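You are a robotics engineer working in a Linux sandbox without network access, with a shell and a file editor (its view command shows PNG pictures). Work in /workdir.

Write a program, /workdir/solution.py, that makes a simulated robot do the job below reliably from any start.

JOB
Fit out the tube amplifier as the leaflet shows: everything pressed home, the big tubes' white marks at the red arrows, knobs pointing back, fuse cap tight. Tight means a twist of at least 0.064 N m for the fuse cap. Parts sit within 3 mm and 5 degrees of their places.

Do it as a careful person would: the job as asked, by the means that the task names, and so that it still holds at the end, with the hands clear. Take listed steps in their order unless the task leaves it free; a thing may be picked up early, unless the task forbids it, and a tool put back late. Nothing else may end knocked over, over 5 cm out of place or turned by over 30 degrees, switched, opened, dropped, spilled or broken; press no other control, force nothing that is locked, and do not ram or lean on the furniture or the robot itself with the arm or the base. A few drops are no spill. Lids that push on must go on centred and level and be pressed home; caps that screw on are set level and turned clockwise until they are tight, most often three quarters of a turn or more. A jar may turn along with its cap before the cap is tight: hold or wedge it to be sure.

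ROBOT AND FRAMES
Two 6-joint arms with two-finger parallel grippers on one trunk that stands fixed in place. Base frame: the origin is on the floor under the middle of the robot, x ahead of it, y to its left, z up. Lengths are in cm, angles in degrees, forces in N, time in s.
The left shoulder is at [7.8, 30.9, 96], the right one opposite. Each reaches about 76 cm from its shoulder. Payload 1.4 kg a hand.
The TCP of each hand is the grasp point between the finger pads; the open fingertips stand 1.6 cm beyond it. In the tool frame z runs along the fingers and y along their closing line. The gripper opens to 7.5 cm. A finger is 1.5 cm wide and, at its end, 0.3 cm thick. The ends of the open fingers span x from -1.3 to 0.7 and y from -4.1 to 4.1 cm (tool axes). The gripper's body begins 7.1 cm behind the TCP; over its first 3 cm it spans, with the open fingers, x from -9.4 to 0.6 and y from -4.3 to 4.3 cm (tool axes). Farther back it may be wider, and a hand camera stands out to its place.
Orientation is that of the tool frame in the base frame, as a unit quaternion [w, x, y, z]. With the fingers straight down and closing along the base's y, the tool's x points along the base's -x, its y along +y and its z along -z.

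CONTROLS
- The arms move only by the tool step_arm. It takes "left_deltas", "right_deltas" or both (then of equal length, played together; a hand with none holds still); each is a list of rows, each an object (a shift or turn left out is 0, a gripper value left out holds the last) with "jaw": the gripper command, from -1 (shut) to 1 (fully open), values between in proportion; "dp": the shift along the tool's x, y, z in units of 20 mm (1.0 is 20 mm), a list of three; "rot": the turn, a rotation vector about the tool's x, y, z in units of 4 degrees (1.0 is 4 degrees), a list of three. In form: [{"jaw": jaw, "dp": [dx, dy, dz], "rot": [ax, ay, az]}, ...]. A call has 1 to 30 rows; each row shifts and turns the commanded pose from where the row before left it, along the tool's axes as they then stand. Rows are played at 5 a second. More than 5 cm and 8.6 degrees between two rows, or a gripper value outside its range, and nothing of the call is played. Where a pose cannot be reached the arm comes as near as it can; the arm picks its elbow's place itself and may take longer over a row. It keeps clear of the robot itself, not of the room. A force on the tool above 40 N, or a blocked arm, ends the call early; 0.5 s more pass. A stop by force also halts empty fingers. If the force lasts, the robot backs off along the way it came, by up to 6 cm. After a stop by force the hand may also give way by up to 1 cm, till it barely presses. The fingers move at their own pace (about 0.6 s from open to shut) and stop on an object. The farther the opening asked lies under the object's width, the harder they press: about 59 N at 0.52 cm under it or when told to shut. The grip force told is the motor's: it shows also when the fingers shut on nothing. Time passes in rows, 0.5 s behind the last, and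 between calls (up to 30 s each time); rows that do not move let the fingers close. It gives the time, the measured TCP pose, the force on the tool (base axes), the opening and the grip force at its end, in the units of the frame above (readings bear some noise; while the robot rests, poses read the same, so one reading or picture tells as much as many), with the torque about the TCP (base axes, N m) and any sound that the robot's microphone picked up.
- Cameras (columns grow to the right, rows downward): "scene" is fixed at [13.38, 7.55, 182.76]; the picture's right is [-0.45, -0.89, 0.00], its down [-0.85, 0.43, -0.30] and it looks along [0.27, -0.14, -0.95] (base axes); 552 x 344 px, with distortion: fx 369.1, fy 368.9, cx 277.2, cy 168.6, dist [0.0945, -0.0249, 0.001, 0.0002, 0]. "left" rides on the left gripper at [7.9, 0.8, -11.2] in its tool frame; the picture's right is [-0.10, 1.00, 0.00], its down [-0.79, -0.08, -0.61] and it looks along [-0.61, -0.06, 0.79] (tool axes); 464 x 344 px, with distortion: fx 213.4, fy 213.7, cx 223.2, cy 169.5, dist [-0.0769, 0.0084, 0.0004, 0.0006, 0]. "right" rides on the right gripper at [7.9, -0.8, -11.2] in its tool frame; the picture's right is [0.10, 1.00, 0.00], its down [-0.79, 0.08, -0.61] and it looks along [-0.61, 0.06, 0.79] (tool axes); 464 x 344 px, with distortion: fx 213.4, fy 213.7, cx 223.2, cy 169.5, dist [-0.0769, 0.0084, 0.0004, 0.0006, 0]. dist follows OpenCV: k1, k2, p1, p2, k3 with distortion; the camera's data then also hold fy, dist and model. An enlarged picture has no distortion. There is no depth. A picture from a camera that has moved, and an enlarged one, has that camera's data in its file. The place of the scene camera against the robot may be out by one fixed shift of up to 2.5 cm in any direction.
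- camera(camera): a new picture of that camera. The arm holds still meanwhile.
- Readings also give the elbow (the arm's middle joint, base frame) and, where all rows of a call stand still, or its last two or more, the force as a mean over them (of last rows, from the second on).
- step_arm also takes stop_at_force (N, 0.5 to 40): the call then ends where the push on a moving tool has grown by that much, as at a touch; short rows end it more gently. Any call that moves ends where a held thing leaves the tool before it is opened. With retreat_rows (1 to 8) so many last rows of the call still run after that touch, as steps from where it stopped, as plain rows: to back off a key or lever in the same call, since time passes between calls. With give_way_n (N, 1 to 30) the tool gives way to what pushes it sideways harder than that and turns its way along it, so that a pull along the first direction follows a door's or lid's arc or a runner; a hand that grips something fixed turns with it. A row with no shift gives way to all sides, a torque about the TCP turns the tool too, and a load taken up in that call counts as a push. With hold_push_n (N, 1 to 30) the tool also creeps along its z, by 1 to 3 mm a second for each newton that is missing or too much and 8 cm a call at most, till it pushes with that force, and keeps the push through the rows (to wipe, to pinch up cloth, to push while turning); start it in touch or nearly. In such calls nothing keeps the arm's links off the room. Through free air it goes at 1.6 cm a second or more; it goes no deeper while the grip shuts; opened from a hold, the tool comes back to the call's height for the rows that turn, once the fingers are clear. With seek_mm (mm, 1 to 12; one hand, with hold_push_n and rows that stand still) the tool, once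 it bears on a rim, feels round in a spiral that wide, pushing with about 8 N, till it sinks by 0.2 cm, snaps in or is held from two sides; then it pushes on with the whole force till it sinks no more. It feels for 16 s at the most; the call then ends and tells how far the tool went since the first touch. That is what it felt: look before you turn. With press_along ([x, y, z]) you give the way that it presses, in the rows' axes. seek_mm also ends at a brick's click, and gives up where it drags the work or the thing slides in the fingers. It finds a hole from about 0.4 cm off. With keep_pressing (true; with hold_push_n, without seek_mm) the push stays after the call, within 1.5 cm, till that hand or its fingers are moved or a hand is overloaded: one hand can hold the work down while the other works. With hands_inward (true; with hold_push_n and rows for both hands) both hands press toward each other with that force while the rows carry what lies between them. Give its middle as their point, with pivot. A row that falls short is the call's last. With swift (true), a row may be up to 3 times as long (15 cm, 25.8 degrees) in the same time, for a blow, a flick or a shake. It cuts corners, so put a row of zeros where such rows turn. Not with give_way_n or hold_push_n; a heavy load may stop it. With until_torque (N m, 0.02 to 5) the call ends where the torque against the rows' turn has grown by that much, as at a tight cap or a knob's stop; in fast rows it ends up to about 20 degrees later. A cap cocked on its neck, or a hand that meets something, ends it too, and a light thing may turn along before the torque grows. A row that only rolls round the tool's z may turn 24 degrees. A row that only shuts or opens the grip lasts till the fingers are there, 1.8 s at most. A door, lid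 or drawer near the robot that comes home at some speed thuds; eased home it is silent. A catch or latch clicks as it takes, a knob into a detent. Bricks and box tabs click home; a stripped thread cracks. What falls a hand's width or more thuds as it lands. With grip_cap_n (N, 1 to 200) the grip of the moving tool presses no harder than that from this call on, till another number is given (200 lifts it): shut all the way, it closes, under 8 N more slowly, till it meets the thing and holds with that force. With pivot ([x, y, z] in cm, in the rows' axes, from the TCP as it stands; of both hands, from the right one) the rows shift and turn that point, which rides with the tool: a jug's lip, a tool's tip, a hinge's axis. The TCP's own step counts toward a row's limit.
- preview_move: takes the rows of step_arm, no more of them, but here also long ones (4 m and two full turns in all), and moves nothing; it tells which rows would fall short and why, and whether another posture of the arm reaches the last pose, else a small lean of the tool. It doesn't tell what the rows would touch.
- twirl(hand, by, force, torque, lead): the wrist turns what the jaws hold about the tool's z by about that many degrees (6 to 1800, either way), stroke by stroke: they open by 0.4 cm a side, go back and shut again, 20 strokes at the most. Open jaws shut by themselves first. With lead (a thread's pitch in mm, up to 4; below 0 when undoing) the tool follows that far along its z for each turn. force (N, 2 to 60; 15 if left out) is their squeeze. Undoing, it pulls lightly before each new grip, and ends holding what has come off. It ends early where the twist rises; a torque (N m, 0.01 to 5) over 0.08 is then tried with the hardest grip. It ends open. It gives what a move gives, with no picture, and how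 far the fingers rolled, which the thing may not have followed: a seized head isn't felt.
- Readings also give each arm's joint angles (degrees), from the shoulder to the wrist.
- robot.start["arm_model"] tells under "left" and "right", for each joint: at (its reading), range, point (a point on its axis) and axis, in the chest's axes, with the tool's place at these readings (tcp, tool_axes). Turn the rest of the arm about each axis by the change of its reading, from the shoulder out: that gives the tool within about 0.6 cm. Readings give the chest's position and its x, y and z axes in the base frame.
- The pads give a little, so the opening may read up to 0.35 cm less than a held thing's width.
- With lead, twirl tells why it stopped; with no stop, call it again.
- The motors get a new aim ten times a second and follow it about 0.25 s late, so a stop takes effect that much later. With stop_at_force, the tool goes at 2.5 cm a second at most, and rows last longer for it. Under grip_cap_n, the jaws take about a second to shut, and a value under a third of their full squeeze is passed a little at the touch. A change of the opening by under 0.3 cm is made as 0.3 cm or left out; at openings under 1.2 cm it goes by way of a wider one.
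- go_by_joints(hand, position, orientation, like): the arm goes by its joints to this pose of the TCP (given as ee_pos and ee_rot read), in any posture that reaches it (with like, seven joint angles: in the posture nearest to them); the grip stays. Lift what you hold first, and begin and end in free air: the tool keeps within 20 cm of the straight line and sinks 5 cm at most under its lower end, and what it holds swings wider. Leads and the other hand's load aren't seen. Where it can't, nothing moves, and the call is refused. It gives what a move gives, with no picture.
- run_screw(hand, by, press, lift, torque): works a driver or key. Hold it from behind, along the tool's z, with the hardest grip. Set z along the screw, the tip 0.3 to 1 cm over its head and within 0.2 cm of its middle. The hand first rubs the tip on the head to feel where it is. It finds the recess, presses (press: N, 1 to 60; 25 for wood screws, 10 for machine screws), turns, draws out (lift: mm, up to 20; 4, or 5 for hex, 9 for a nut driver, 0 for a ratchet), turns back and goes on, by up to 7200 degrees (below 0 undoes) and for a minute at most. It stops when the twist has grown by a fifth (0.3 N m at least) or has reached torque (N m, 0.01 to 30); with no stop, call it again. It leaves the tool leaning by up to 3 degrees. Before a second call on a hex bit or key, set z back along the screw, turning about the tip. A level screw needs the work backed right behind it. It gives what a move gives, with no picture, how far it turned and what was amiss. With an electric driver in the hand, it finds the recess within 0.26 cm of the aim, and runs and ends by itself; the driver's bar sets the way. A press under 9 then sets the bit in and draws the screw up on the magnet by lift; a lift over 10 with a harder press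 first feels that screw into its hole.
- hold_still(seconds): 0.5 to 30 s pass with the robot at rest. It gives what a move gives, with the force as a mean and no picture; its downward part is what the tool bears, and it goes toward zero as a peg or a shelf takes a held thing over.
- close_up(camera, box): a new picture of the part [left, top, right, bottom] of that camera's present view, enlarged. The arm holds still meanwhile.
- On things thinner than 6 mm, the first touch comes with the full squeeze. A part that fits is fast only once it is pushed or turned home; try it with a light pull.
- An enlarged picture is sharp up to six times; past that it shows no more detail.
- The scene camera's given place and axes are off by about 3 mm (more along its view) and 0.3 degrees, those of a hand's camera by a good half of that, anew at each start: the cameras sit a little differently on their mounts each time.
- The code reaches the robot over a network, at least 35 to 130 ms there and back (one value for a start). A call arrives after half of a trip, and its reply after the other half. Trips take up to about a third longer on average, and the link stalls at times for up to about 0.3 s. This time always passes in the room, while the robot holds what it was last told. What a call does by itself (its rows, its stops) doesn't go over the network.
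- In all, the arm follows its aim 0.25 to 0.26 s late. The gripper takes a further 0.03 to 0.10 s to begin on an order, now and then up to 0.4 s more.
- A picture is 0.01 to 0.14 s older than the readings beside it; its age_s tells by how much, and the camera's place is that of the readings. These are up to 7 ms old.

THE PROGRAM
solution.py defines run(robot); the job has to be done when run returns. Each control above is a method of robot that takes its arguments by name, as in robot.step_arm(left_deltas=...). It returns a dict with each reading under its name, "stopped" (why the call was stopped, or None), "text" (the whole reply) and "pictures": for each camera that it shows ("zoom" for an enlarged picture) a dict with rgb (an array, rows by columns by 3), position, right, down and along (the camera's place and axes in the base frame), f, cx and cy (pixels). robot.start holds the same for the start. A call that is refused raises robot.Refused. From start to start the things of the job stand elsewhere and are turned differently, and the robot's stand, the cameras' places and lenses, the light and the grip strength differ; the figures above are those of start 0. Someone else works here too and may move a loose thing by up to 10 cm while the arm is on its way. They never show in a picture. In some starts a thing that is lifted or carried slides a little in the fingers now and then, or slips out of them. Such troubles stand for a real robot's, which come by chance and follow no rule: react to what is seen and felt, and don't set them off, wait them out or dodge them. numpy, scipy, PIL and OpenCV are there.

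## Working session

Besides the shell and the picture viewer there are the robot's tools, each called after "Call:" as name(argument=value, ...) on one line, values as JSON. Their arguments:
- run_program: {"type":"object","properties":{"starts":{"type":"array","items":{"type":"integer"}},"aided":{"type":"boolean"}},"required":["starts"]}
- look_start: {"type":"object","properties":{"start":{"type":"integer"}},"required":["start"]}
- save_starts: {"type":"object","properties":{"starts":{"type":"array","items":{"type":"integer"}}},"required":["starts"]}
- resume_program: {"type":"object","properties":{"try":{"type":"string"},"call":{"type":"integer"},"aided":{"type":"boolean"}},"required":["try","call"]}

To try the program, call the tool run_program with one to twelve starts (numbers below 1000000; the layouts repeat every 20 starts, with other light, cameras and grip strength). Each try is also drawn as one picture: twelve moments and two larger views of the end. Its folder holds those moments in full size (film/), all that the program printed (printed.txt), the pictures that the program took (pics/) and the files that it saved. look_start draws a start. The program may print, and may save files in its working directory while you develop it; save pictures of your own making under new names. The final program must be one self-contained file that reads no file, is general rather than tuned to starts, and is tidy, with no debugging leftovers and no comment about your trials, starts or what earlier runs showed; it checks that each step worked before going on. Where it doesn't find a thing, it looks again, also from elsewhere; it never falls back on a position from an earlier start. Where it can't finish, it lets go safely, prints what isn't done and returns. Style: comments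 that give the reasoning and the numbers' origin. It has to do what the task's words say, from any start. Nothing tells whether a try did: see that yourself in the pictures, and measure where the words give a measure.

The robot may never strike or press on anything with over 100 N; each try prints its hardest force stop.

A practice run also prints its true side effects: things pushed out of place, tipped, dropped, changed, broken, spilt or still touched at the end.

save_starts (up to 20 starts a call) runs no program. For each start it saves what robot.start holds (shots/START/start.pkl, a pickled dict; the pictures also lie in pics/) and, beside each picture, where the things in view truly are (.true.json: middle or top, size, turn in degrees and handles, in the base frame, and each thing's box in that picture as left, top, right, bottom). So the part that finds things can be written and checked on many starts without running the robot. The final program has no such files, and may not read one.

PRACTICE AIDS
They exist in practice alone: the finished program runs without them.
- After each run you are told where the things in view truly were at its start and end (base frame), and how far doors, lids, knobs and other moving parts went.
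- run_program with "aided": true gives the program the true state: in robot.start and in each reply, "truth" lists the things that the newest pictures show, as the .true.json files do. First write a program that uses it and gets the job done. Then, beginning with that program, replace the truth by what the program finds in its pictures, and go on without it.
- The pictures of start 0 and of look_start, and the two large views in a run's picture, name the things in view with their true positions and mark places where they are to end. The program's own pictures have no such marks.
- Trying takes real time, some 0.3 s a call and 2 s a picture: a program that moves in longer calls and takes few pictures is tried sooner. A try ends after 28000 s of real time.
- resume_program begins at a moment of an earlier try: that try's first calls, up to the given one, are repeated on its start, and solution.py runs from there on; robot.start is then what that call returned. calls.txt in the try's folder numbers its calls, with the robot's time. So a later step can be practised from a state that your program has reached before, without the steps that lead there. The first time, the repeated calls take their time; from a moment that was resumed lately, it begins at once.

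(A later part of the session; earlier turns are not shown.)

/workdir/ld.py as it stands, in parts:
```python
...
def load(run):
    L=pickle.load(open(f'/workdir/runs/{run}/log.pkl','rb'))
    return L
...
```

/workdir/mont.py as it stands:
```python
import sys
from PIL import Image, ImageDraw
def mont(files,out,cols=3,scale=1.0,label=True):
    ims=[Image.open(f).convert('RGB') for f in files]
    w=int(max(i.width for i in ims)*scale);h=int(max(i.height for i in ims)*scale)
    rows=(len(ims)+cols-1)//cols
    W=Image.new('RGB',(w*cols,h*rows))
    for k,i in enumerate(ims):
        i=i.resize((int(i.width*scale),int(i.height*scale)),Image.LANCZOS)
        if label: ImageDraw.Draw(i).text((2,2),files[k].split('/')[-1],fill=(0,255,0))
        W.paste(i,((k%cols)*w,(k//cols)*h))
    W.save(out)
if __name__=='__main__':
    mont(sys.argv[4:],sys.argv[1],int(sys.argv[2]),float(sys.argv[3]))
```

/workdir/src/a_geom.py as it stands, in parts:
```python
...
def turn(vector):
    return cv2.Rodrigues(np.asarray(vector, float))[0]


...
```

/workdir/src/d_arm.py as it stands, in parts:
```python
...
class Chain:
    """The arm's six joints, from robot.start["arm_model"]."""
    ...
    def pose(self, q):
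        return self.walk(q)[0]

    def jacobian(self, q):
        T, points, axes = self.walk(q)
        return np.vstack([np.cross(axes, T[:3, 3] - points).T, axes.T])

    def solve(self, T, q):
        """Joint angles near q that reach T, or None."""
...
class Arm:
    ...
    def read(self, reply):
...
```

View /workdir/start0/pics/000_scene.png

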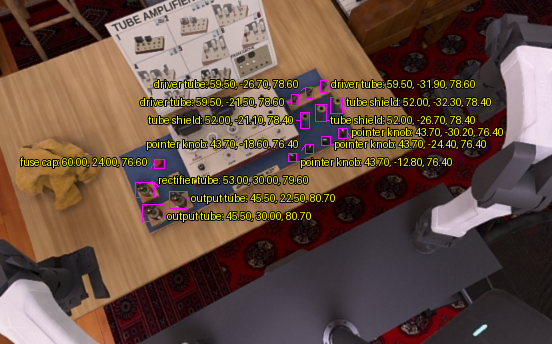

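```bash
cd /workdir && cat runs/008_start6/printed.txt | tail -50; ls runs/008_start6; cat shots/0/pics/000_scene.true.json | head -c 2500
```

```text
stair   2.6 [0.51 1.31 1.81 1.44 0.89 0.78] [-0.76  0.54 -2.05]
stair   2.4 [0.55 1.32 1.93 1.4  0.73 0.91] [-0.83  0.52 -2.14]
stair   2.2 [0.45 1.37 1.9  1.43 0.76 0.94] [-0.78  0.45 -2.16]
stair   2.0 [0.53 1.32 1.91 1.38 0.75 0.89] [-0.82  0.5  -2.13]
stair   1.8 [0.49 1.31 1.89 1.34 0.63 0.94] [-0.8   0.44 -2.12]
stair   1.6 [0.54 1.32 1.55 0.85 0.66 0.9 ] [-0.83  0.48 -2.01]
stair   1.4 [0.39 1.26 1.62 0.87 0.71 0.89] [-0.8   0.36 -2.  ]
stair   1.2 [0.33 1.2  1.3  0.75 0.67 0.9 ] [-0.66  0.34 -1.77]
stair   1.0 [0.35 1.27 1.18 0.66 0.59 0.78] [-0.64  0.34 -1.77]
stair   0.8 [0.29 1.22 1.07 0.5  0.48 0.8 ] [-0.61  0.26 -1.7 ]
stair   0.6 [0.31 1.23 1.03 0.44 0.33 0.89] [-0.6   0.24 -1.69]
stair   0.4 [0.22 1.26 0.83 0.26 0.46 0.61] [-0.55  0.19 -1.63]
stair   0.2 [0.22 1.17 0.69 0.39 0.36 0.66] [-0.42  0.21 -1.43]
stair   0.0 [0.19 1.2  0.52 0.21 0.35 0.39] [-0.39  0.17 -1.38]
stair  -0.2 [ 0.2   1.16  0.04 -0.17  0.33  0.36] [-0.3   0.21 -1.12]
stair  -0.4 [ 0.21  0.82 -0.05 -0.18  0.06  0.13] [-0.2   0.16 -0.76]
stair  -0.6 [ 0.14  0.79  0.   -0.16  0.11  0.07] [-0.19  0.1  -0.76]
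stair  -0.8 [ 0.07  0.66 -0.39 -0.33  0.05  0.08] [-0.03  0.08 -0.42]
stair  -1.0 [-0.01  0.61 -0.63 -0.54 -0.17  0.03] [ 0.06 -0.04 -0.27]
stair  -1.2 [-0.08  0.38 -0.78 -0.69 -0.09 -0.27] [ 0.12 -0.08  0.01]
stair  -1.4 [-0.16  0.1  -0.93 -0.79 -0.34 -0.36] [ 0.23 -0.21  0.34]
stair  -1.6 [-0.23  0.07 -0.98 -0.94 -0.41 -0.43] [ 0.24 -0.3   0.37]
stair  -1.8 [-0.44 -0.43 -0.85 -0.78 -0.24 -0.63] [ 0.34 -0.44  0.78]
stair  -2.0 [-0.45 -0.66 -0.84 -0.8  -0.43 -0.86] [ 0.38 -0.52  0.98]
stair  -2.2 [-0.47 -0.58 -1.21 -1.19 -0.4  -0.87] [ 0.4  -0.52  1.06]
stair  -2.4 [-0.42 -0.73 -1.35 -1.07 -0.91 -0.8 ] [ 0.54 -0.56  1.32]
stair  -2.6 [-0.55 -0.83 -1.65 -1.35 -0.74 -0.87] [ 0.61 -0.62  1.55]
fast mean [-0.21 -0.57 -0.44 -0.11 -0.31 -0.47] sd [0.07 0.1  0.28 0.22 0.08 0.1 ] xyz sd [0.07 0.05 0.16]
Traceback (most recent call last):
  File "solution.py", line 736, in run
    test('slow',[-4,-4]+list(np.linspace(-4,0,10))+[0])
    ~~~~^^^^^^^^^^^^^^^^^^^^^^^^^^^^^^^^^^^^^^^^^^^^^^^
  File "solution.py", line 733, in test
    a.send([P(c+rng.normal(size=6)*0.012)]*2+[P(c+way*fr*x) for x in amps]); E.append(np.degrees(a.q-c)*way); D.append(gap(a.reading,P(c))[:3])
    ~~~~~~^^^^^^^^^^^^^^^^^^^^^^^^^^^^^^^^^^^^^^^^^^^^^^^^^^^^^^^^^^^^^^^^^
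  File "solution.py", line 601, in send
    self.read(self.robot.step_arm(**{self.side + "_deltas": rows}, **options))
              ~~~~~~~~~~~~~~~~~~~^^^^^^^^^^^^^^^^^^^^^^^^^^^^^^^^^^^^^^^^^^^^
  File "solution.py", line 714, in f
    r=getattr(s.r,n)(**k); s.n+=1; s.last=r; s.log.append((n,k,s.strip(r))); return r
Refused: row 3 steps farther than a row can; nothing moved
calls.txt
film
film.png
log.pkl
pics
printed.txt
solution.py
{"time_s": 0.0, "things": [{"name": "rectifier tube", "centre": [53.0, 30.0, 79.6], "size": [3.3, 3.3, 8.0], "yaw": -55.0, "tilt": 0, "foot_top_z": [75.6, 83.6], "box": [135, 182, 154, 197]}, {"name": "output tube", "centre": [45.5, 22.5, 80.7], "size": [3.3, 3.3, 10.2], "yaw": -140.0, "tilt": 0, "foot_top_z": [75.6, 85.8], "box": [169, 191, 187, 208]}, {"name": "output tube", "centre": [45.5, 30.0, 80.7], "size": [3.3, 3.3, 10.2], "yaw": -70.0, "tilt": 0, "foot_top_z": [75.6, 85.8], "box": [142, 204, 163, 221]}, {"name": "driver tube", "centre": [59.5, -21.5, 78.6], "size": [2.0, 2.0, 5.4], "yaw": -90.0, "tilt": 0, "foot_top_z": [75.9, 81.3], "box": [291, 94, 298, 105]}, {"name": "driver tube", "centre": [59.5, -26.7, 78.6], "size": [2.0, 2.0, 5.4], "yaw": -90.0, "tilt": 0, "foot_top_z": [75.9, 81.3], "box": [305, 87, 313, 98]}, {"name": "driver tube", "centre": [59.5, -31.9, 78.6], "size": [2.0, 2.0, 5.4], "yaw": -90.0, "tilt": 0, "foot_top_z": [75.9, 81.3], "box": [320, 80, 327, 92]}, {"name": "tube shield", "centre": [52.0, -21.1, 78.4], "size": [2.6, 2.5, 6.0], "yaw": -90.0, "tilt": 0, "foot_top_z": [75.4, 81.4], "box": [300, 112, 309, 128]}, {"name": "tube shield", "centre": [52.0, -26.7, 78.4], "size": [2.6, 2.5, 6.0], "yaw": -90.0, "tilt": 0, "foot_top_z": [75.4, 81.4], "box": [315, 104, 326, 121]}, {"name": "tube shield", "centre":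 [52.0, -32.3, 78.4], "size": [2.6, 2.5, 6.0], "yaw": -90.0, "tilt": 0, "foot_top_z": [75.4, 81.4], "box": [330, 97, 342, 113]}, {"name": "fuse cap", "centre": [60.0, 24.0, 76.6], "size": [2.1, 2.1, 2.4], "yaw": -90.0, "tilt": 0, "foot_top_z": [75.4, 77.8], "box": [154, 159, 164, 168]}, {"name": "pointer knob", "centre": [43.7, -12.8, 76.4], "size": [2.5, 2.4, 2.0], "yaw": -65.0, "tilt": 0, "foot_top_z": [75.4, 77.4], "box": [288, 153, 296, 161]}, {"name": "pointer knob", "centre": [43.7, -18.6, 76.4], "size": [2.5, 2.4, 2.0], "yaw": -130.0, "tilt": 0, "foot_top_z": [75.4, 77.4], "box": [305, 144, 313, 153]}, {"name": "pointer knob", "centre": [43.7, -24.4, 76.4], "size": [2.5, 2.4, 2.0], "yaw": -25.0, "tilt": 0, "foot_top_z": [75.4, 77.4], "box": [321, 136, 330, 145]}, {"name": "pointer knob", "centre": [43.7, -30.2, 76.4], "size": [2.5, 2.4, 2.0], "yaw": -105.0, "tilt": 0, "foot_top_z": [75.4, 77.4], "box": [338, 128, 347, 138]}]}
```

```bash
cd /workdir && cat > t8.py <<'E'
import numpy as np,pickle,glob
exec(''.join(open(f).read() for f in sorted(glob.glob('src/[a-z]_*.py'))))
from ld import *
np.set_printoptions(linewidth=200,suppress=True,precision=3)
L=load('008_start6'); s=L[0][2]
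chest = pose(np.array(s["chest axes"], float).T, s["chest position"])
ch=Chain(s['arm_model']['right'],chest)
print({k:v for k,v in L[5][2].items() if k!='pictures'})
for n,k,o in L[1:48]:
    if n!='step_arm': continue
    w,x,y,z=o['right_ee_rot']; T=pose(Rotation.from_quat([x,y,z,w]).as_matrix(),o['right_ee_pos'])
    told=np.radians(o['right_joint angles'])[ch.joints]; q=ch.solve(T,told)
    print(np.degrees(told),np.degrees(q-told),o['right_ee_pos'],o['right_ee_rot'], (T[:3,3]-ch.pose(told)[:3,3]))
E
python3 t8.py
```

```text
{'stopped': None, 'text': "clock: 9.1\nleft_ee_pos: [27.64, 44.1, 99.94]\nleft_ee_rot: [-0.002, 0.0, 1.0, 0.006]\nleft_wrist_force: [0.3, -0.1, -0.4]\nleft_moment: [0.04, -0.03, -0.01]\nleft_gripper_width: 7.49\nleft_gripper_force: 0.0\nleft_joint angles: [-28.0, 5.1, 0.0, 94.8, 79.9, 90.7, -28.0]\nleft_elbow: [9.91, 31.99, 122.29]\nright_ee_pos: [56.32, -9.08, 91.08]\nright_ee_rot: [0.351, -0.166, 0.919, 0.062]\nright_wrist_force: [-0.6, -0.3, 0.3]\nright_moment: [0.02, -0.02, 0.03]\nright_gripper_width: 7.49\nright_gripper_force: 0.0\nright_joint angles: [23.0, 35.1, 0.0, 81.6, 21.5, 91.8, 1.8]\nright_elbow: [21.81, -23.3, 117.6]\nright joints allow a turn about the tool's z of: [120.0, -120.0]\nchest position: [-0.0, 0.01, 96.02]\nchest axes: [[1.0, 0.0, 0.0], [0.0, 1.0, 0.0], [0.0, 0.0, 1.0]]", 'clock': 9.1, 'left_ee_pos': [27.64, 44.1, 99.94], 'left_ee_rot': [-0.002, 0.0, 1.0, 0.006], 'left_wrist_force': [0.3, -0.1, -0.4], 'left_moment': [0.04, -0.03, -0.01], 'left_gripper_width': 7.49, 'left_gripper_force': 0.0, 'left_joint angles': [-28.0, 5.1, 0.0, 94.8, 79.9, 90.7, -28.0], 'left_elbow': [9.91, 31.99, 122.29], 'right_ee_pos': [56.32, -9.08, 91.08], 'right_ee_rot': [0.351, -0.166, 0.919, 0.062], 'right_wrist_force': [-0.6, -0.3, 0.3], 'right_moment':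 [0.02, -0.02, 0.03], 'right_gripper_width': 7.49, 'right_gripper_force': 0.0, 'right_joint angles': [23.0, 35.1, 0.0, 81.6, 21.5, 91.8, 1.8], 'right_elbow': [21.81, -23.3, 117.6], "right joints allow a turn about the tool's z of": [120.0, -120.0], 'chest position': [-0.0, 0.01, 96.02], 'chest axes': [[1.0, 0.0, 0.0], [0.0, 1.0, 0.0], [0.0, 0.0, 1.0]]}
[23.  35.1 81.9 21.8 91.6  1.7] [-0.029  0.06  -0.087  0.076 -0.096  0.014] [56.07, -9.12, 90.85] [0.346, -0.168, 0.921, 0.063] [ 0.006  0.004 -0.016]
[22.9 35.1 81.7 21.8 91.7  1.7] [-0.045  0.032 -0.039 -0.084 -0.067 -0.057] [56.25, -9.21, 91.01] [0.349, -0.167, 0.92, 0.062] [ 0.053 -0.008  0.014]
[22.9 35.1 81.6 21.7 91.7  1.7] [ 0.06   0.116 -0.149  0.061  0.129 -0.028] [56.3, -9.14, 91.06] [0.35, -0.167, 0.92, 0.061] [ 0.027  0.03  -0.023]
[23.  35.1 81.6 21.5 91.8  1.8] [-0.011  0.03   0.056 -0.03   0.001  0.007] [56.3, -9.09, 91.07] [0.351, -0.166, 0.919, 0.062] [-0.012 -0.016 -0.057]
[23.  35.1 81.6 21.5 91.8  1.8] [-0.01   0.076 -0.041  0.021  0.002  0.009] [56.32, -9.08, 91.08] [0.351, -0.166, 0.919, 0.062] [ 0.008 -0.006 -0.047]
[22.9 35.2 81.6 21.5 91.7  1.8] [ 0.049 -0.021  0.057 -0.104 -0.03   0.018] [56.32, -9.08, 91.04] [0.351, -0.166, 0.919, 0.063] [-0.01   0.058  0.005]
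[23.  35.2 81.6 21.3 91.7  1.9] [-0.034  0.015  0.018 -0.027 -0.102 -0.041] [56.36, -9.02, 91.06] [0.352, -0.166, 0.919, 0.064] [ 0.003 -0.005 -0.02 ]
[23.  35.3 82.1 20.9 91.7  1.9] [ 0.032  0.098 -0.149  0.131  0.008  0.01 ] [56.27, -9.02, 90.73] [0.35, -0.166, 0.92, 0.063] [ 0.001  0.032 -0.022]
[23.  35.3 82.1 20.9 91.7  2. ] [ 0.076  0.158 -0.182  0.202  0.055  0.058] [56.24, -8.99, 90.68] [0.349, -0.165, 0.92, 0.063] [-0.026  0.055 -0.072]
[23.1 35.5 82.1 20.9 91.6  2.2] [-0.062  0.074 -0.045  0.043 -0.057  0.044] [56.21, -8.96, 90.52] [0.348, -0.164, 0.921, 0.065] [ 0.014 -0.037 -0.048]
[23.2 35.8 82.2 20.8 91.7  2.3] [ 0.018  0.044 -0.072  0.037  0.021  0.061] [56.14, -8.85, 90.25] [0.346, -0.164, 0.921, 0.064] [ 0.009  0.021 -0.001]
[23.3 35.8 82.3 20.8 91.6  2.4] [ 0.018 -0.052  0.086 -0.14   0.042 -0.03 ] [56.05, -8.76, 90.21] [0.346, -0.165, 0.921, 0.065] [0.014 0.008 0.023]
[23.4 35.9 82.3 20.8 91.6  2.6] [-0.055  0.095 -0.01  -0.071 -0.046 -0.025] [56.02, -8.7, 90.03] [0.344, -0.164, 0.922, 0.066] [ 0.035 -0.029 -0.065]
[23.4 36.2 82.4 20.7 91.5  2.5] [-0.015  0.031 -0.015 -0.046 -0.001  0.041] [55.96, -8.67, 89.77] [0.342, -0.165, 0.923, 0.066] [ 0.023 -0.002 -0.008]
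[23.4 36.4 82.6 20.5 91.5  2.9] [ 0.062  0.028 -0.083  0.04  -0.018 -0.01 ] [55.88, -8.59, 89.53] [0.34, -0.163, 0.924, 0.067] [-0.004  0.067  0.019]
[23.5 36.6 82.7 20.4 91.4  2.9] [ 0.002  0.017 -0.086  0.07   0.021 -0.065] [55.82, -8.56, 89.31] [0.338, -0.164, 0.924, 0.067] [ 0.016 -0.003  0.024]
[23.5 36.6 83.4 20.  91.3  2.9] [-0.024  0.08  -0.157  0.107 -0.068  0.003] [55.64, -8.6, 88.93] [0.335, -0.164, 0.925, 0.068] [0.027 0.008 0.004]
[23.6 36.7 83.4 19.7 91.1  3.1] [-0.     0.082  0.034 -0.037  0.026 -0.036] [55.63, -8.43, 88.81] [0.336, -0.164, 0.925, 0.07] [-0.008 -0.015 -0.089]
[23.6 37.  83.4 19.7 90.9  3. ] [-0.013  0.102 -0.079  0.058 -0.037 -0.09 ] [55.59, -8.39, 88.57] [0.333, -0.166, 0.925, 0.071] [ 0.007 -0.006 -0.055]
[23.6 37.1 83.4 19.8 91.   3. ] [ 0.034  0.012  0.037 -0.006  0.018  0.044] [55.52, -8.41, 88.48] [0.332, -0.165, 0.926, 0.07] [-0.028  0.02  -0.034]
[23.5 37.1 83.4 19.8 91.   3.1] [ 0.035  0.06   0.009 -0.033 -0.007 -0.027] [55.57, -8.48, 88.46] [0.332, -0.164, 0.926, 0.07] [-0.013  0.03  -0.054]
[23.6 37.1 83.4 19.9 91.1  3.1] [ 0.007  0.008  0.021 -0.086 -0.099 -0.077] [55.53, -8.43, 88.49] [0.332, -0.165, 0.926, 0.07] [ 0.007  0.035 -0.003]
[23.5 37.1 83.4 19.9 91.   3.1] [ 0.074  0.001 -0.    -0.04   0.123 -0.034] [55.55, -8.49, 88.5] [0.332, -0.164, 0.926, 0.069] [0.001 0.035 0.007]
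[23.6 37.  83.1 20.3 91.1  3. ] [ 0.021  0.107 -0.044  0.048 -0.004  0.026] [55.52, -8.45, 88.61] [0.331, -0.165, 0.927, 0.069] [-0.018  0.017 -0.079]
[23.5 37.1 83.1 20.3 91.1  3. ] [-0.025 -0.05   0.031  0.023 -0.058  0.019] [55.55, -8.57, 88.62] [0.331, -0.164, 0.927, 0.069] [-0.014 -0.012  0.021]
[23.4 37.  82.6 20.7 91.1  3. ] [ 0.007 -0.008  0.208 -0.252 -0.021  0.034] [55.69, -8.59, 88.85] [0.333, -0.163, 0.926, 0.069] [-0.013  0.011 -0.072]
[23.4 37.1 82.6 20.7 91.3  3. ] [ 0.034 -0.045  0.088 -0.165 -0.137 -0.089] [55.71, -8.59, 88.85] [0.333, -0.164, 0.926, 0.068] [-0.004  0.069  0.019]
[23.4 37.  82.5 20.8 91.2  2.9] [-0.026  0.014  0.083 -0.101  0.069  0.033] [55.74, -8.67, 88.92] [0.333, -0.163, 0.926, 0.067] [ 0.012 -0.04  -0.044]
[23.4 37.  82.5 20.8 91.3  2.9] [-0.008  0.024  0.035 -0.044  0.123  0.115] [55.75, -8.69, 88.93] [0.333, -0.162, 0.926, 0.066] [ 0.011 -0.033 -0.034]
[23.3 37.  82.5 20.8 91.4  2.7] [ 0.004  0.053 -0.162  0.133 -0.11   0.035] [55.8, -8.74, 88.99] [0.333, -0.164, 0.926, 0.066] [0.007 0.045 0.026]
[23.3 37.  82.1 21.  91.3  2.7] [-0.005 -0.038  0.097 -0.194  0.089  0.085] [55.93, -8.72, 89.19] [0.336, -0.163, 0.925, 0.066] [ 0.037 -0.01   0.014]
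[23.3 36.9 82.1 21.  91.4  2.5] [-0.031  0.085 -0.076 -0.009 -0.     0.015] [55.96, -8.76, 89.24] [0.336, -0.165, 0.925, 0.065] [ 0.039 -0.014 -0.027]
[23.3 36.9 81.6 21.3 91.4  2.5] [-0.02   0.048 -0.056  0.063  0.024 -0.007] [56.05, -8.72, 89.5] [0.337, -0.165, 0.924, 0.065] [ 0.009 -0.025 -0.022]
[23.3 36.5 81.6 21.3 91.7  2.3] [-0.01   0.114 -0.145  0.08  -0.011 -0.042] [56.15, -8.77, 89.86] [0.341, -0.166, 0.923, 0.063] [ 0.029  0.002 -0.029]
[23.2 36.5 81.6 21.3 91.7  2.2] [ 0.018  0.081 -0.091  0.056 -0.057  0.003] [56.16, -8.83, 89.86] [0.341, -0.166, 0.923, 0.063] [-0.     0.037 -0.029]
[23.1 36.5 80.9 21.7 91.7  2.2] [ 0.05  -0.053  0.216 -0.178  0.001  0.006] [56.32, -8.85, 90.2] [0.344, -0.165, 0.922, 0.063] [-0.047  0.032 -0.052]
[23.1 36.4 80.9 21.7 91.9  2.2] [-0.033  0.002 -0.024  0.041  0.019 -0.039] [56.41, -8.97, 90.35] [0.345, -0.164, 0.922, 0.061] [ 0.012 -0.038  0.005]
[23.  36.1 80.8 21.8 91.9  1.8] [ 0.003  0.07  -0.076  0.085 -0.063  0.061] [56.47, -9.01, 90.63] [0.347, -0.166, 0.921, 0.061] [-0.012  0.023 -0.034]
[22.9 35.8 80.6 22.  92.2  1.8] [ 0.017  0.087 -0.018 -0.009 -0.109 -0.028] [56.58, -9.14, 90.96] [0.35, -0.165, 0.92, 0.059] [-0.013  0.044 -0.067]
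[22.8 35.8 80.6 22.1 92.2  1.7] [ 0.052  0.059 -0.073  0.034 -0.042  0.004] [56.59, -9.23, 90.99] [0.35, -0.165, 0.921, 0.058] [-0.009  0.064 -0.015]
[22.7 35.4 80.6 22.1 92.1  1.5] [-0.059 -0.041  0.057 -0.122 -0.111  0.003] [56.69, -9.37, 91.4] [0.354, -0.165, 0.919, 0.059] [ 0.029 -0.013  0.028]
[22.6 35.2 80.6 22.1 92.3  1.3] [ 0.026 -0.068  0.067 -0.108 -0.115 -0.034] [56.73, -9.45, 91.6] [0.356, -0.166, 0.918, 0.057] [-0.008  0.057  0.042]
[22.6 35.2 80.4 22.2 92.2  1.3] [ 0.008  0.012 -0.102  0.186 -0.048 -0.036] [56.75, -9.45, 91.68] [0.355, -0.166, 0.918, 0.057] [-0.027  0.009  0.014]
[22.6 35.1 80.1 22.3 92.6  1.3] [ 0.064 -0.036  0.055 -0.029  0.065  0.031] [56.89, -9.49, 91.94] [0.359, -0.164, 0.917, 0.054] [-0.027  0.037  0.004]
[22.5 34.9 79.9 22.6 92.5  1.3] [ 0.031  0.059 -0.043 -0.056 -0.008 -0.038] [56.96, -9.55, 92.17] [0.36, -0.164, 0.917, 0.055] [ 0.022  0.041 -0.013]
[22.8 35.1 81.1 21.4 92.2  1.7] [ 0.052 -0.048  0.12  -0.201 -0.057  0.022] [56.67, -9.19, 91.49] [0.358, -0.164, 0.917, 0.06] [-0.005  0.072  0.011]
[22.9 35.2 81.3 21.2 92.   1.5] [ 0.035  0.018  0.098 -0.138 -0.072  0.03 ] [56.58, -9.09, 91.25] [0.356, -0.167, 0.917, 0.061] [-0.018  0.054 -0.05 ]
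```

```bash
cd /workdir && cat > t9.py <<'E'
import numpy as np,pickle,glob,sys
exec(''.join(open(f).read() for f in sorted(glob.glob('src/[a-z]_*.py'))))
from ld import *
np.set_printoptions(linewidth=200,suppress=True,precision=2)
L=load(sys.argv[1]); s=L[0][2]
chest = pose(np.array(s["chest axes"], float).T, s["chest position"])
ch=Chain(s['arm_model']['right'],chest)
def rd(o):
    w,x,y,z=o['right_ee_rot']; return pose(Rotation.from_quat([x,y,z,w]).as_matrix(),o['right_ee_pos'])
C=rd(s); X=[];Y=[]
for n,k,o in L[1:]:
    if n!='step_arm': continue
    for r in k['right_deltas']: C=C@pose(turn(np.radians(r['rot'])*4),np.array(r['dp'])*2)
    told=np.radians(o['right_joint angles'])[ch.joints]; c=ch.solve(C,told)
    W=np.r_[np.array(o['right_wrist_force'])/100,o['right_moment']]
    tau=-ch.jacobian(told).T@W
    X.append(np.degrees(c-told));Y.append(tau)
    print(X[-1],tau,o['right_wrist_force'])
X=np.array(X);Y=np.array(Y)
for i in range(6):
    p=np.polyfit(X[:,i],Y[:,i],1); print(i,np.degrees(p[0]),p[1],np.corrcoef(X[:,i],Y[:,i])[0,1])
E
python3 t9.py 008_start6 | (head -48; echo; tail -6); python3 t9.py 007_start6 | tail -22
```

```text
[ 0.08  0.69 -0.39 -0.6   0.15  0.43] [ 0.07 -0.34 -0.6  -0.39 -0.03 -0.  ] [-1.4, -0.7, -0.5]
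[-0.06  0.05 -0.75 -0.2   0.37  0.07] [-0.01 -0.79 -0.83 -0.42  0.03  0.01] [-1.1, -0.5, -1.4]
[ 0.    0.21 -0.51 -0.2   0.29  0.16] [ 0.24  0.22 -0.08 -0.15 -0.06  0.01] [-0.8, -0.8, 0.5]
[-0.04  0.37 -0.37 -0.11  0.11  0.15] [ 0.03 -0.49 -0.49 -0.24  0.03  0.05] [-0.5, -0.4, -0.9]
[ 0.02  0.53 -0.23 -0.2   0.03  0.24] [-0.    0.15 -0.04 -0.08  0.02  0.02] [-0.6, -0.3, 0.3]
[ 0.18  0.59 -0.09 -0.3   0.05  0.33] [-0.35  0.15 -0.12 -0.16  0.1   0.  ] [-1.1, 0.2, 0.4]
[ 0.14  0.75  0.05 -0.2  -0.03  0.32] [ 0.5   0.44  0.47  0.21 -0.17  0.09] [1.1, -0.6, 0.9]
[ 0.2   0.81 -0.31  0.1  -0.11  0.41] [ 0.2  -0.53 -1.11 -0.75 -0.08  0.06] [-2.8, -1.6, -0.7]
[ 0.26  0.97 -0.17 -0.   -0.19  0.4 ] [ 0.14  0.72  0.68  0.31 -0.02  0.03] [0.8, 0.0, 1.3]
[ 0.22  0.93 -0.03 -0.1  -0.17  0.29] [ 0.09  0.4   0.19  0.02 -0.05  0.03] [-0.3, -0.3, 0.8]
[ 0.18  0.79  0.01 -0.1  -0.35  0.28] [ 0.14  0.17  0.01 -0.06 -0.05  0.07] [-0.3, -0.5, 0.4]
[ 0.14  0.95  0.05 -0.2  -0.33  0.27] [ 0.29  0.65  0.58  0.25 -0.12  0.06] [0.7, -0.3, 1.2]
[ 0.1   1.01  0.19 -0.3  -0.41  0.16] [ 0.3   0.39  0.49  0.29 -0.06  0.02] [1.1, -0.2, 0.6]
[ 0.16  0.87  0.23 -0.3  -0.39  0.35] [ 0.49  0.64  0.94  0.56 -0.17  0.05] [2.3, 0.0, 1.0]
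[ 0.22  0.83  0.17 -0.2  -0.47  0.04] [-0.01  0.43  0.47  0.25  0.01  0.06] [0.7, 0.2, 0.7]
[ 0.18  0.79  0.21 -0.2  -0.45  0.13] [-0.06  0.59  0.4   0.14  0.   -0.  ] [-0.1, 0.1, 1.1]
[ 0.24  0.95 -0.35  0.1  -0.43  0.22] [ 0.18 -0.39 -0.48 -0.27 -0.1   0.02] [-0.7, -0.6, -0.6]
[ 0.2   1.01 -0.21  0.3  -0.31  0.11] [ 0.18  0.12 -0.5  -0.44 -0.07  0.02] [-2.2, -1.3, 0.5]
[ 0.26  0.87 -0.07  0.2  -0.19  0.3 ] [ 0.18 -0.11 -0.31 -0.21 -0.06  0.01] [-0.8, -0.7, -0.1]
[ 0.2   0.61 -0.21  0.2  -0.21  0.21] [ 0.38 -0.22 -0.37 -0.23 -0.13  0.03] [-0.6, -1.0, -0.3]
[ 0.24  0.45 -0.35  0.3  -0.13  0.02] [-0.03 -0.03 -0.5  -0.4  -0.01  0.04] [-1.9, -0.8, 0.2]
[ 0.08  0.29 -0.49  0.3  -0.15 -0.07] [ 0.42 -0.73 -0.63 -0.28 -0.15  0.03] [-0.2, -0.9, -1.3]
[ 0.12  0.13 -0.63  0.4   0.03 -0.16] [-0.35 -0.39 -0.38 -0.17  0.09 -0.02] [-0.7, 0.4, -0.7]
[-0.04  0.07 -0.47  0.1   0.01 -0.15] [-0.22  0.02  0.21  0.18  0.09 -0.04] [0.6, 0.7, -0.1]
[ 0.   -0.19 -0.61  0.2   0.09 -0.24] [ 0.72 -0.14 -0.19 -0.09 -0.23  0.07] [0.1, -1.4, -0.3]
[ 0.04 -0.25 -0.25 -0.1   0.17 -0.33] [-0.36 -0.06 -0.17 -0.1   0.11 -0.04] [-0.8, 0.4, -0.1]
[-0.02 -0.51 -0.39 -0.    0.05 -0.42] [ 0.36 -0.36 -0.35 -0.17 -0.11  0.05] [-0.1, -0.8, -0.6]
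[-0.08 -0.57 -0.43 -0.    0.23 -0.41] [-0.85 -0.44  0.25  0.35  0.28 -0.09] [1.6, 2.4, -1.1]
[-0.14 -0.73 -0.57  0.1   0.21 -0.5 ] [-0.5  -0.59 -0.46 -0.18  0.14 -0.06] [-0.6, 0.8, -1.1]
[-0.1  -0.89 -0.71  0.2   0.19 -0.39] [ 0.07 -0.09 -0.07 -0.02  0.   -0.04] [0.0, -0.1, -0.2]
[-0.16 -1.05 -0.45  0.1   0.37 -0.48] [-0.26 -0.68 -0.68 -0.33  0.09 -0.02] [-1.0, 0.1, -1.2]
[-0.22 -1.11 -0.59  0.2   0.35 -0.37] [ 0.15 -0.66 -0.43 -0.12 -0.04  0.  ] [0.2, -0.2, -1.3]
[-0.28 -1.27 -0.23 -0.    0.43 -0.46] [-0.38 -0.46 -0.5  -0.25  0.15 -0.03] [-1.0, 0.3, -0.8]
[-0.34 -1.03 -0.37  0.1   0.21 -0.35] [ 0.   -0.06  0.42  0.36  0.04 -0.03] [1.9, 0.8, -0.3]
[-0.3  -1.19 -0.51  0.2   0.29 -0.34] [-0.48 -0.16  0.08  0.13  0.13 -0.07] [0.4, 1.2, -0.4]
[-0.26 -1.35  0.05 -0.1   0.37 -0.43] [-0.23 -0.76 -0.46 -0.11  0.06 -0.01] [0.1, 0.5, -1.5]
[-0.32 -1.41 -0.09 -0.    0.25 -0.52] [ 0.43 -0.04 -0.18 -0.14 -0.1   0.02] [-0.3, -1.0, 0.0]
[-0.28 -1.27 -0.13 -0.    0.33 -0.21] [ 0.03 -0.72 -0.89 -0.47  0.   -0.02] [-1.6, -0.7, -1.3]
[-0.24 -1.13 -0.07 -0.1   0.11 -0.3 ] [ 0.1  -0.26  0.1   0.18 -0.01 -0.01] [1.2, 0.3, -0.6]
[-0.2  -1.29 -0.21 -0.1   0.19 -0.29] [-0.18 -0.65 -0.38 -0.08  0.1  -0.02] [0.2, 0.4, -1.3]
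[-0.16 -1.05 -0.35 -0.    0.37 -0.18] [-0.09 -0.27  0.07  0.16  0.02 -0.01] [1.0, 0.6, -0.6]
[-0.12 -1.01 -0.49  0.1   0.25 -0.07] [-0.15 -0.1   0.15  0.17  0.07 -0.02] [0.8, 0.6, -0.3]
[-0.18 -1.17 -0.43  0.1   0.43 -0.16] [-0.38 -0.32 -0.27 -0.08  0.13 -0.08] [-0.5, 0.6, -0.7]
[-0.24 -1.23 -0.27  0.1   0.11 -0.25] [ 0.22 -0.71 -0.57 -0.23 -0.03  0.  ] [-0.1, -0.5, -1.3]
[-0.2  -1.19 -0.21 -0.1   0.29 -0.34] [-0.12 -0.67 -0.65 -0.32  0.06 -0.02] [-0.8, -0.1, -1.2]
[ 0.28  0.69  0.41 -0.2  -0.45  0.43] [-0.04  0.57  0.43  0.15  0.    0.02] [0.1, 0.1, 1.1]
[ 0.18  0.59  0.21 -0.   -0.25  0.63] [-0.29 -0.03 -0.01 -0.02  0.07  0.02] [-0.1, 0.5, 0.0]
[ 0.28  0.49  0.91 -0.4  -0.35  0.53] [ 0.21 -0.06 -0.03 -0.   -0.06 -0.01] [0.2, -0.3, -0.1]

[-0.19  0.81  0.18 -0.   -0.3  -0.2 ] [-0.33 -0.01 -0.29 -0.27  0.04  0.  ] [-1.6, -0.1, 0.3]
[ 0.31  0.69  0.1   0.06 -0.39 -0.17] [ 0.11  0.14  0.04 -0.02 -0.06 -0.02] [-0.2, -0.2, 0.3]
[ 0.21  0.82 -0.04 -0.13 -0.39 -0.17] [-0.45  0.04  0.09  0.07  0.14 -0.05] [0.0, 0.8, 0.0]
[ 0.21  0.97  0.11 -0.22 -0.39 -0.17] [-0.03  0.68  0.52  0.22 -0.01 -0.01] [0.5, 0.3, 1.1]
[ 0.21  0.82  0.34 -0.4  -0.39 -0.17] [ 0.58  0.6   0.15 -0.09 -0.17  0.05] [-0.6, -1.3, 1.3]
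[ 0.21  0.97  0.56 -0.48 -0.39 -0.17] [ 0.22  0.41  0.27  0.09 -0.05  0.03] [0.3, -0.3, 0.7]
[ 0.21  1.23  0.68 -0.56 -0.39 -0.17] [ 0.44  1.3   0.83  0.29 -0.13  0.03] [0.4, -0.6, 2.2]
[ 0.21  1.4   0.78 -0.63 -0.39 -0.17] [ 0.81  2.21  1.08  0.2  -0.3   0.01] [-0.9, -1.7, 4.1]
[ 0.21  1.67  0.77 -0.39 -0.39 -0.17] [ 0.34  1.99  0.99  0.18 -0.13  0.04] [-0.9, -1.0, 3.7]
[ 0.21  1.85  0.85 -0.45 -0.39 -0.07] [ 0.58  1.9   1.01  0.26 -0.18  0.07] [-0.5, -1.3, 3.4]
[ 0.21  2.13  0.82 -0.4  -0.39 -0.07] [ 0.23  2.77  1.36  0.27 -0.12  0.02] [-1.6, -1.1, 5.1]
[ 0.21  2.32  0.99 -0.25 -0.39 -0.07] [ 0.46  1.99  0.9   0.11 -0.17 -0.02] [-1.3, -1.3, 3.8]
[ 0.21  2.51  1.04 -0.2  -0.39 -0.07] [-0.07  3.1   1.79  0.55 -0.03 -0.03] [-0.8, -0.2, 5.4]
[ 0.21  2.71  1.08 -0.04 -0.39 -0.07] [ 0.52  3.05  1.5   0.31 -0.2   0.03] [-1.6, -1.6, 5.6]
[ 0.11  2.92  1.11  0.13 -0.39 -0.07] [ 0.21  3.59  1.89  0.5  -0.11  0.02] [-1.6, -1.1, 6.4]
[ 0.34 -1.41  0.18 -0.1  -0.11  0.1 ] [ 0.35 -0.33 -0.09  0.07 -0.08  0.01] [0.9, -0.2, -0.6]
0 27.98565900909551 0.044445819121485736 0.323936113469587
1 54.46418080193109 -0.19661858309241506 0.8168086193828005
2 38.5890240477506 0.0995983728459468 0.6295405842013991
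3 -2.743858361105145 0.06697411652285451 -0.10263966765437298
4 1.836337155218437 -0.04083776180026436 0.11282007422818671
5 2.7564616249536145 0.004688038302785203 0.4391178766754395
```

```bash
cd /workdir && ls v | head -60; ls runs/006_start10/pics | head -40
```

```text
005_start0.png
005_start10.png
005_start6.png
a.png
all0.png
all1.png
all2.png
ba.pkl
fits.pkl
000_left.json
000_left.png
000_right.json
000_right.png
000_scene.json
000_scene.png
004_right.json
004_right.png
005_zoom.json
005_zoom.png
006_zoom.json
006_zoom.png
007_zoom.json
007_zoom.png
010_zoom.json
010_zoom.png
011_left.json
011_left.png
012_zoom.json
012_zoom.png
016_zoom.json
016_zoom.png
017_left.json
017_left.png
019_zoom.json
019_zoom.png
028_zoom.json
028_zoom.png
```

```bash
cd /workdir && python3 mont.py v/a.png 4 0.8 runs/006_start10/pics/004_right.png runs/006_start10/pics/005_zoom.png runs/006_start10/pics/006_zoom.png runs/006_start10/pics/007_zoom.png runs/006_start10/pics/010_zoom.png runs/006_start10/pics/011_left.png runs/006_start10/pics/012_zoom.png runs/006_start10/pics/016_zoom.png runs/006_start10/pics/017_left.png runs/006_start10/pics/019_zoom.png runs/006_start10/pics/028_zoom.png runs/006_start10/pics/000_left.png
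```

```text
(no output)
```

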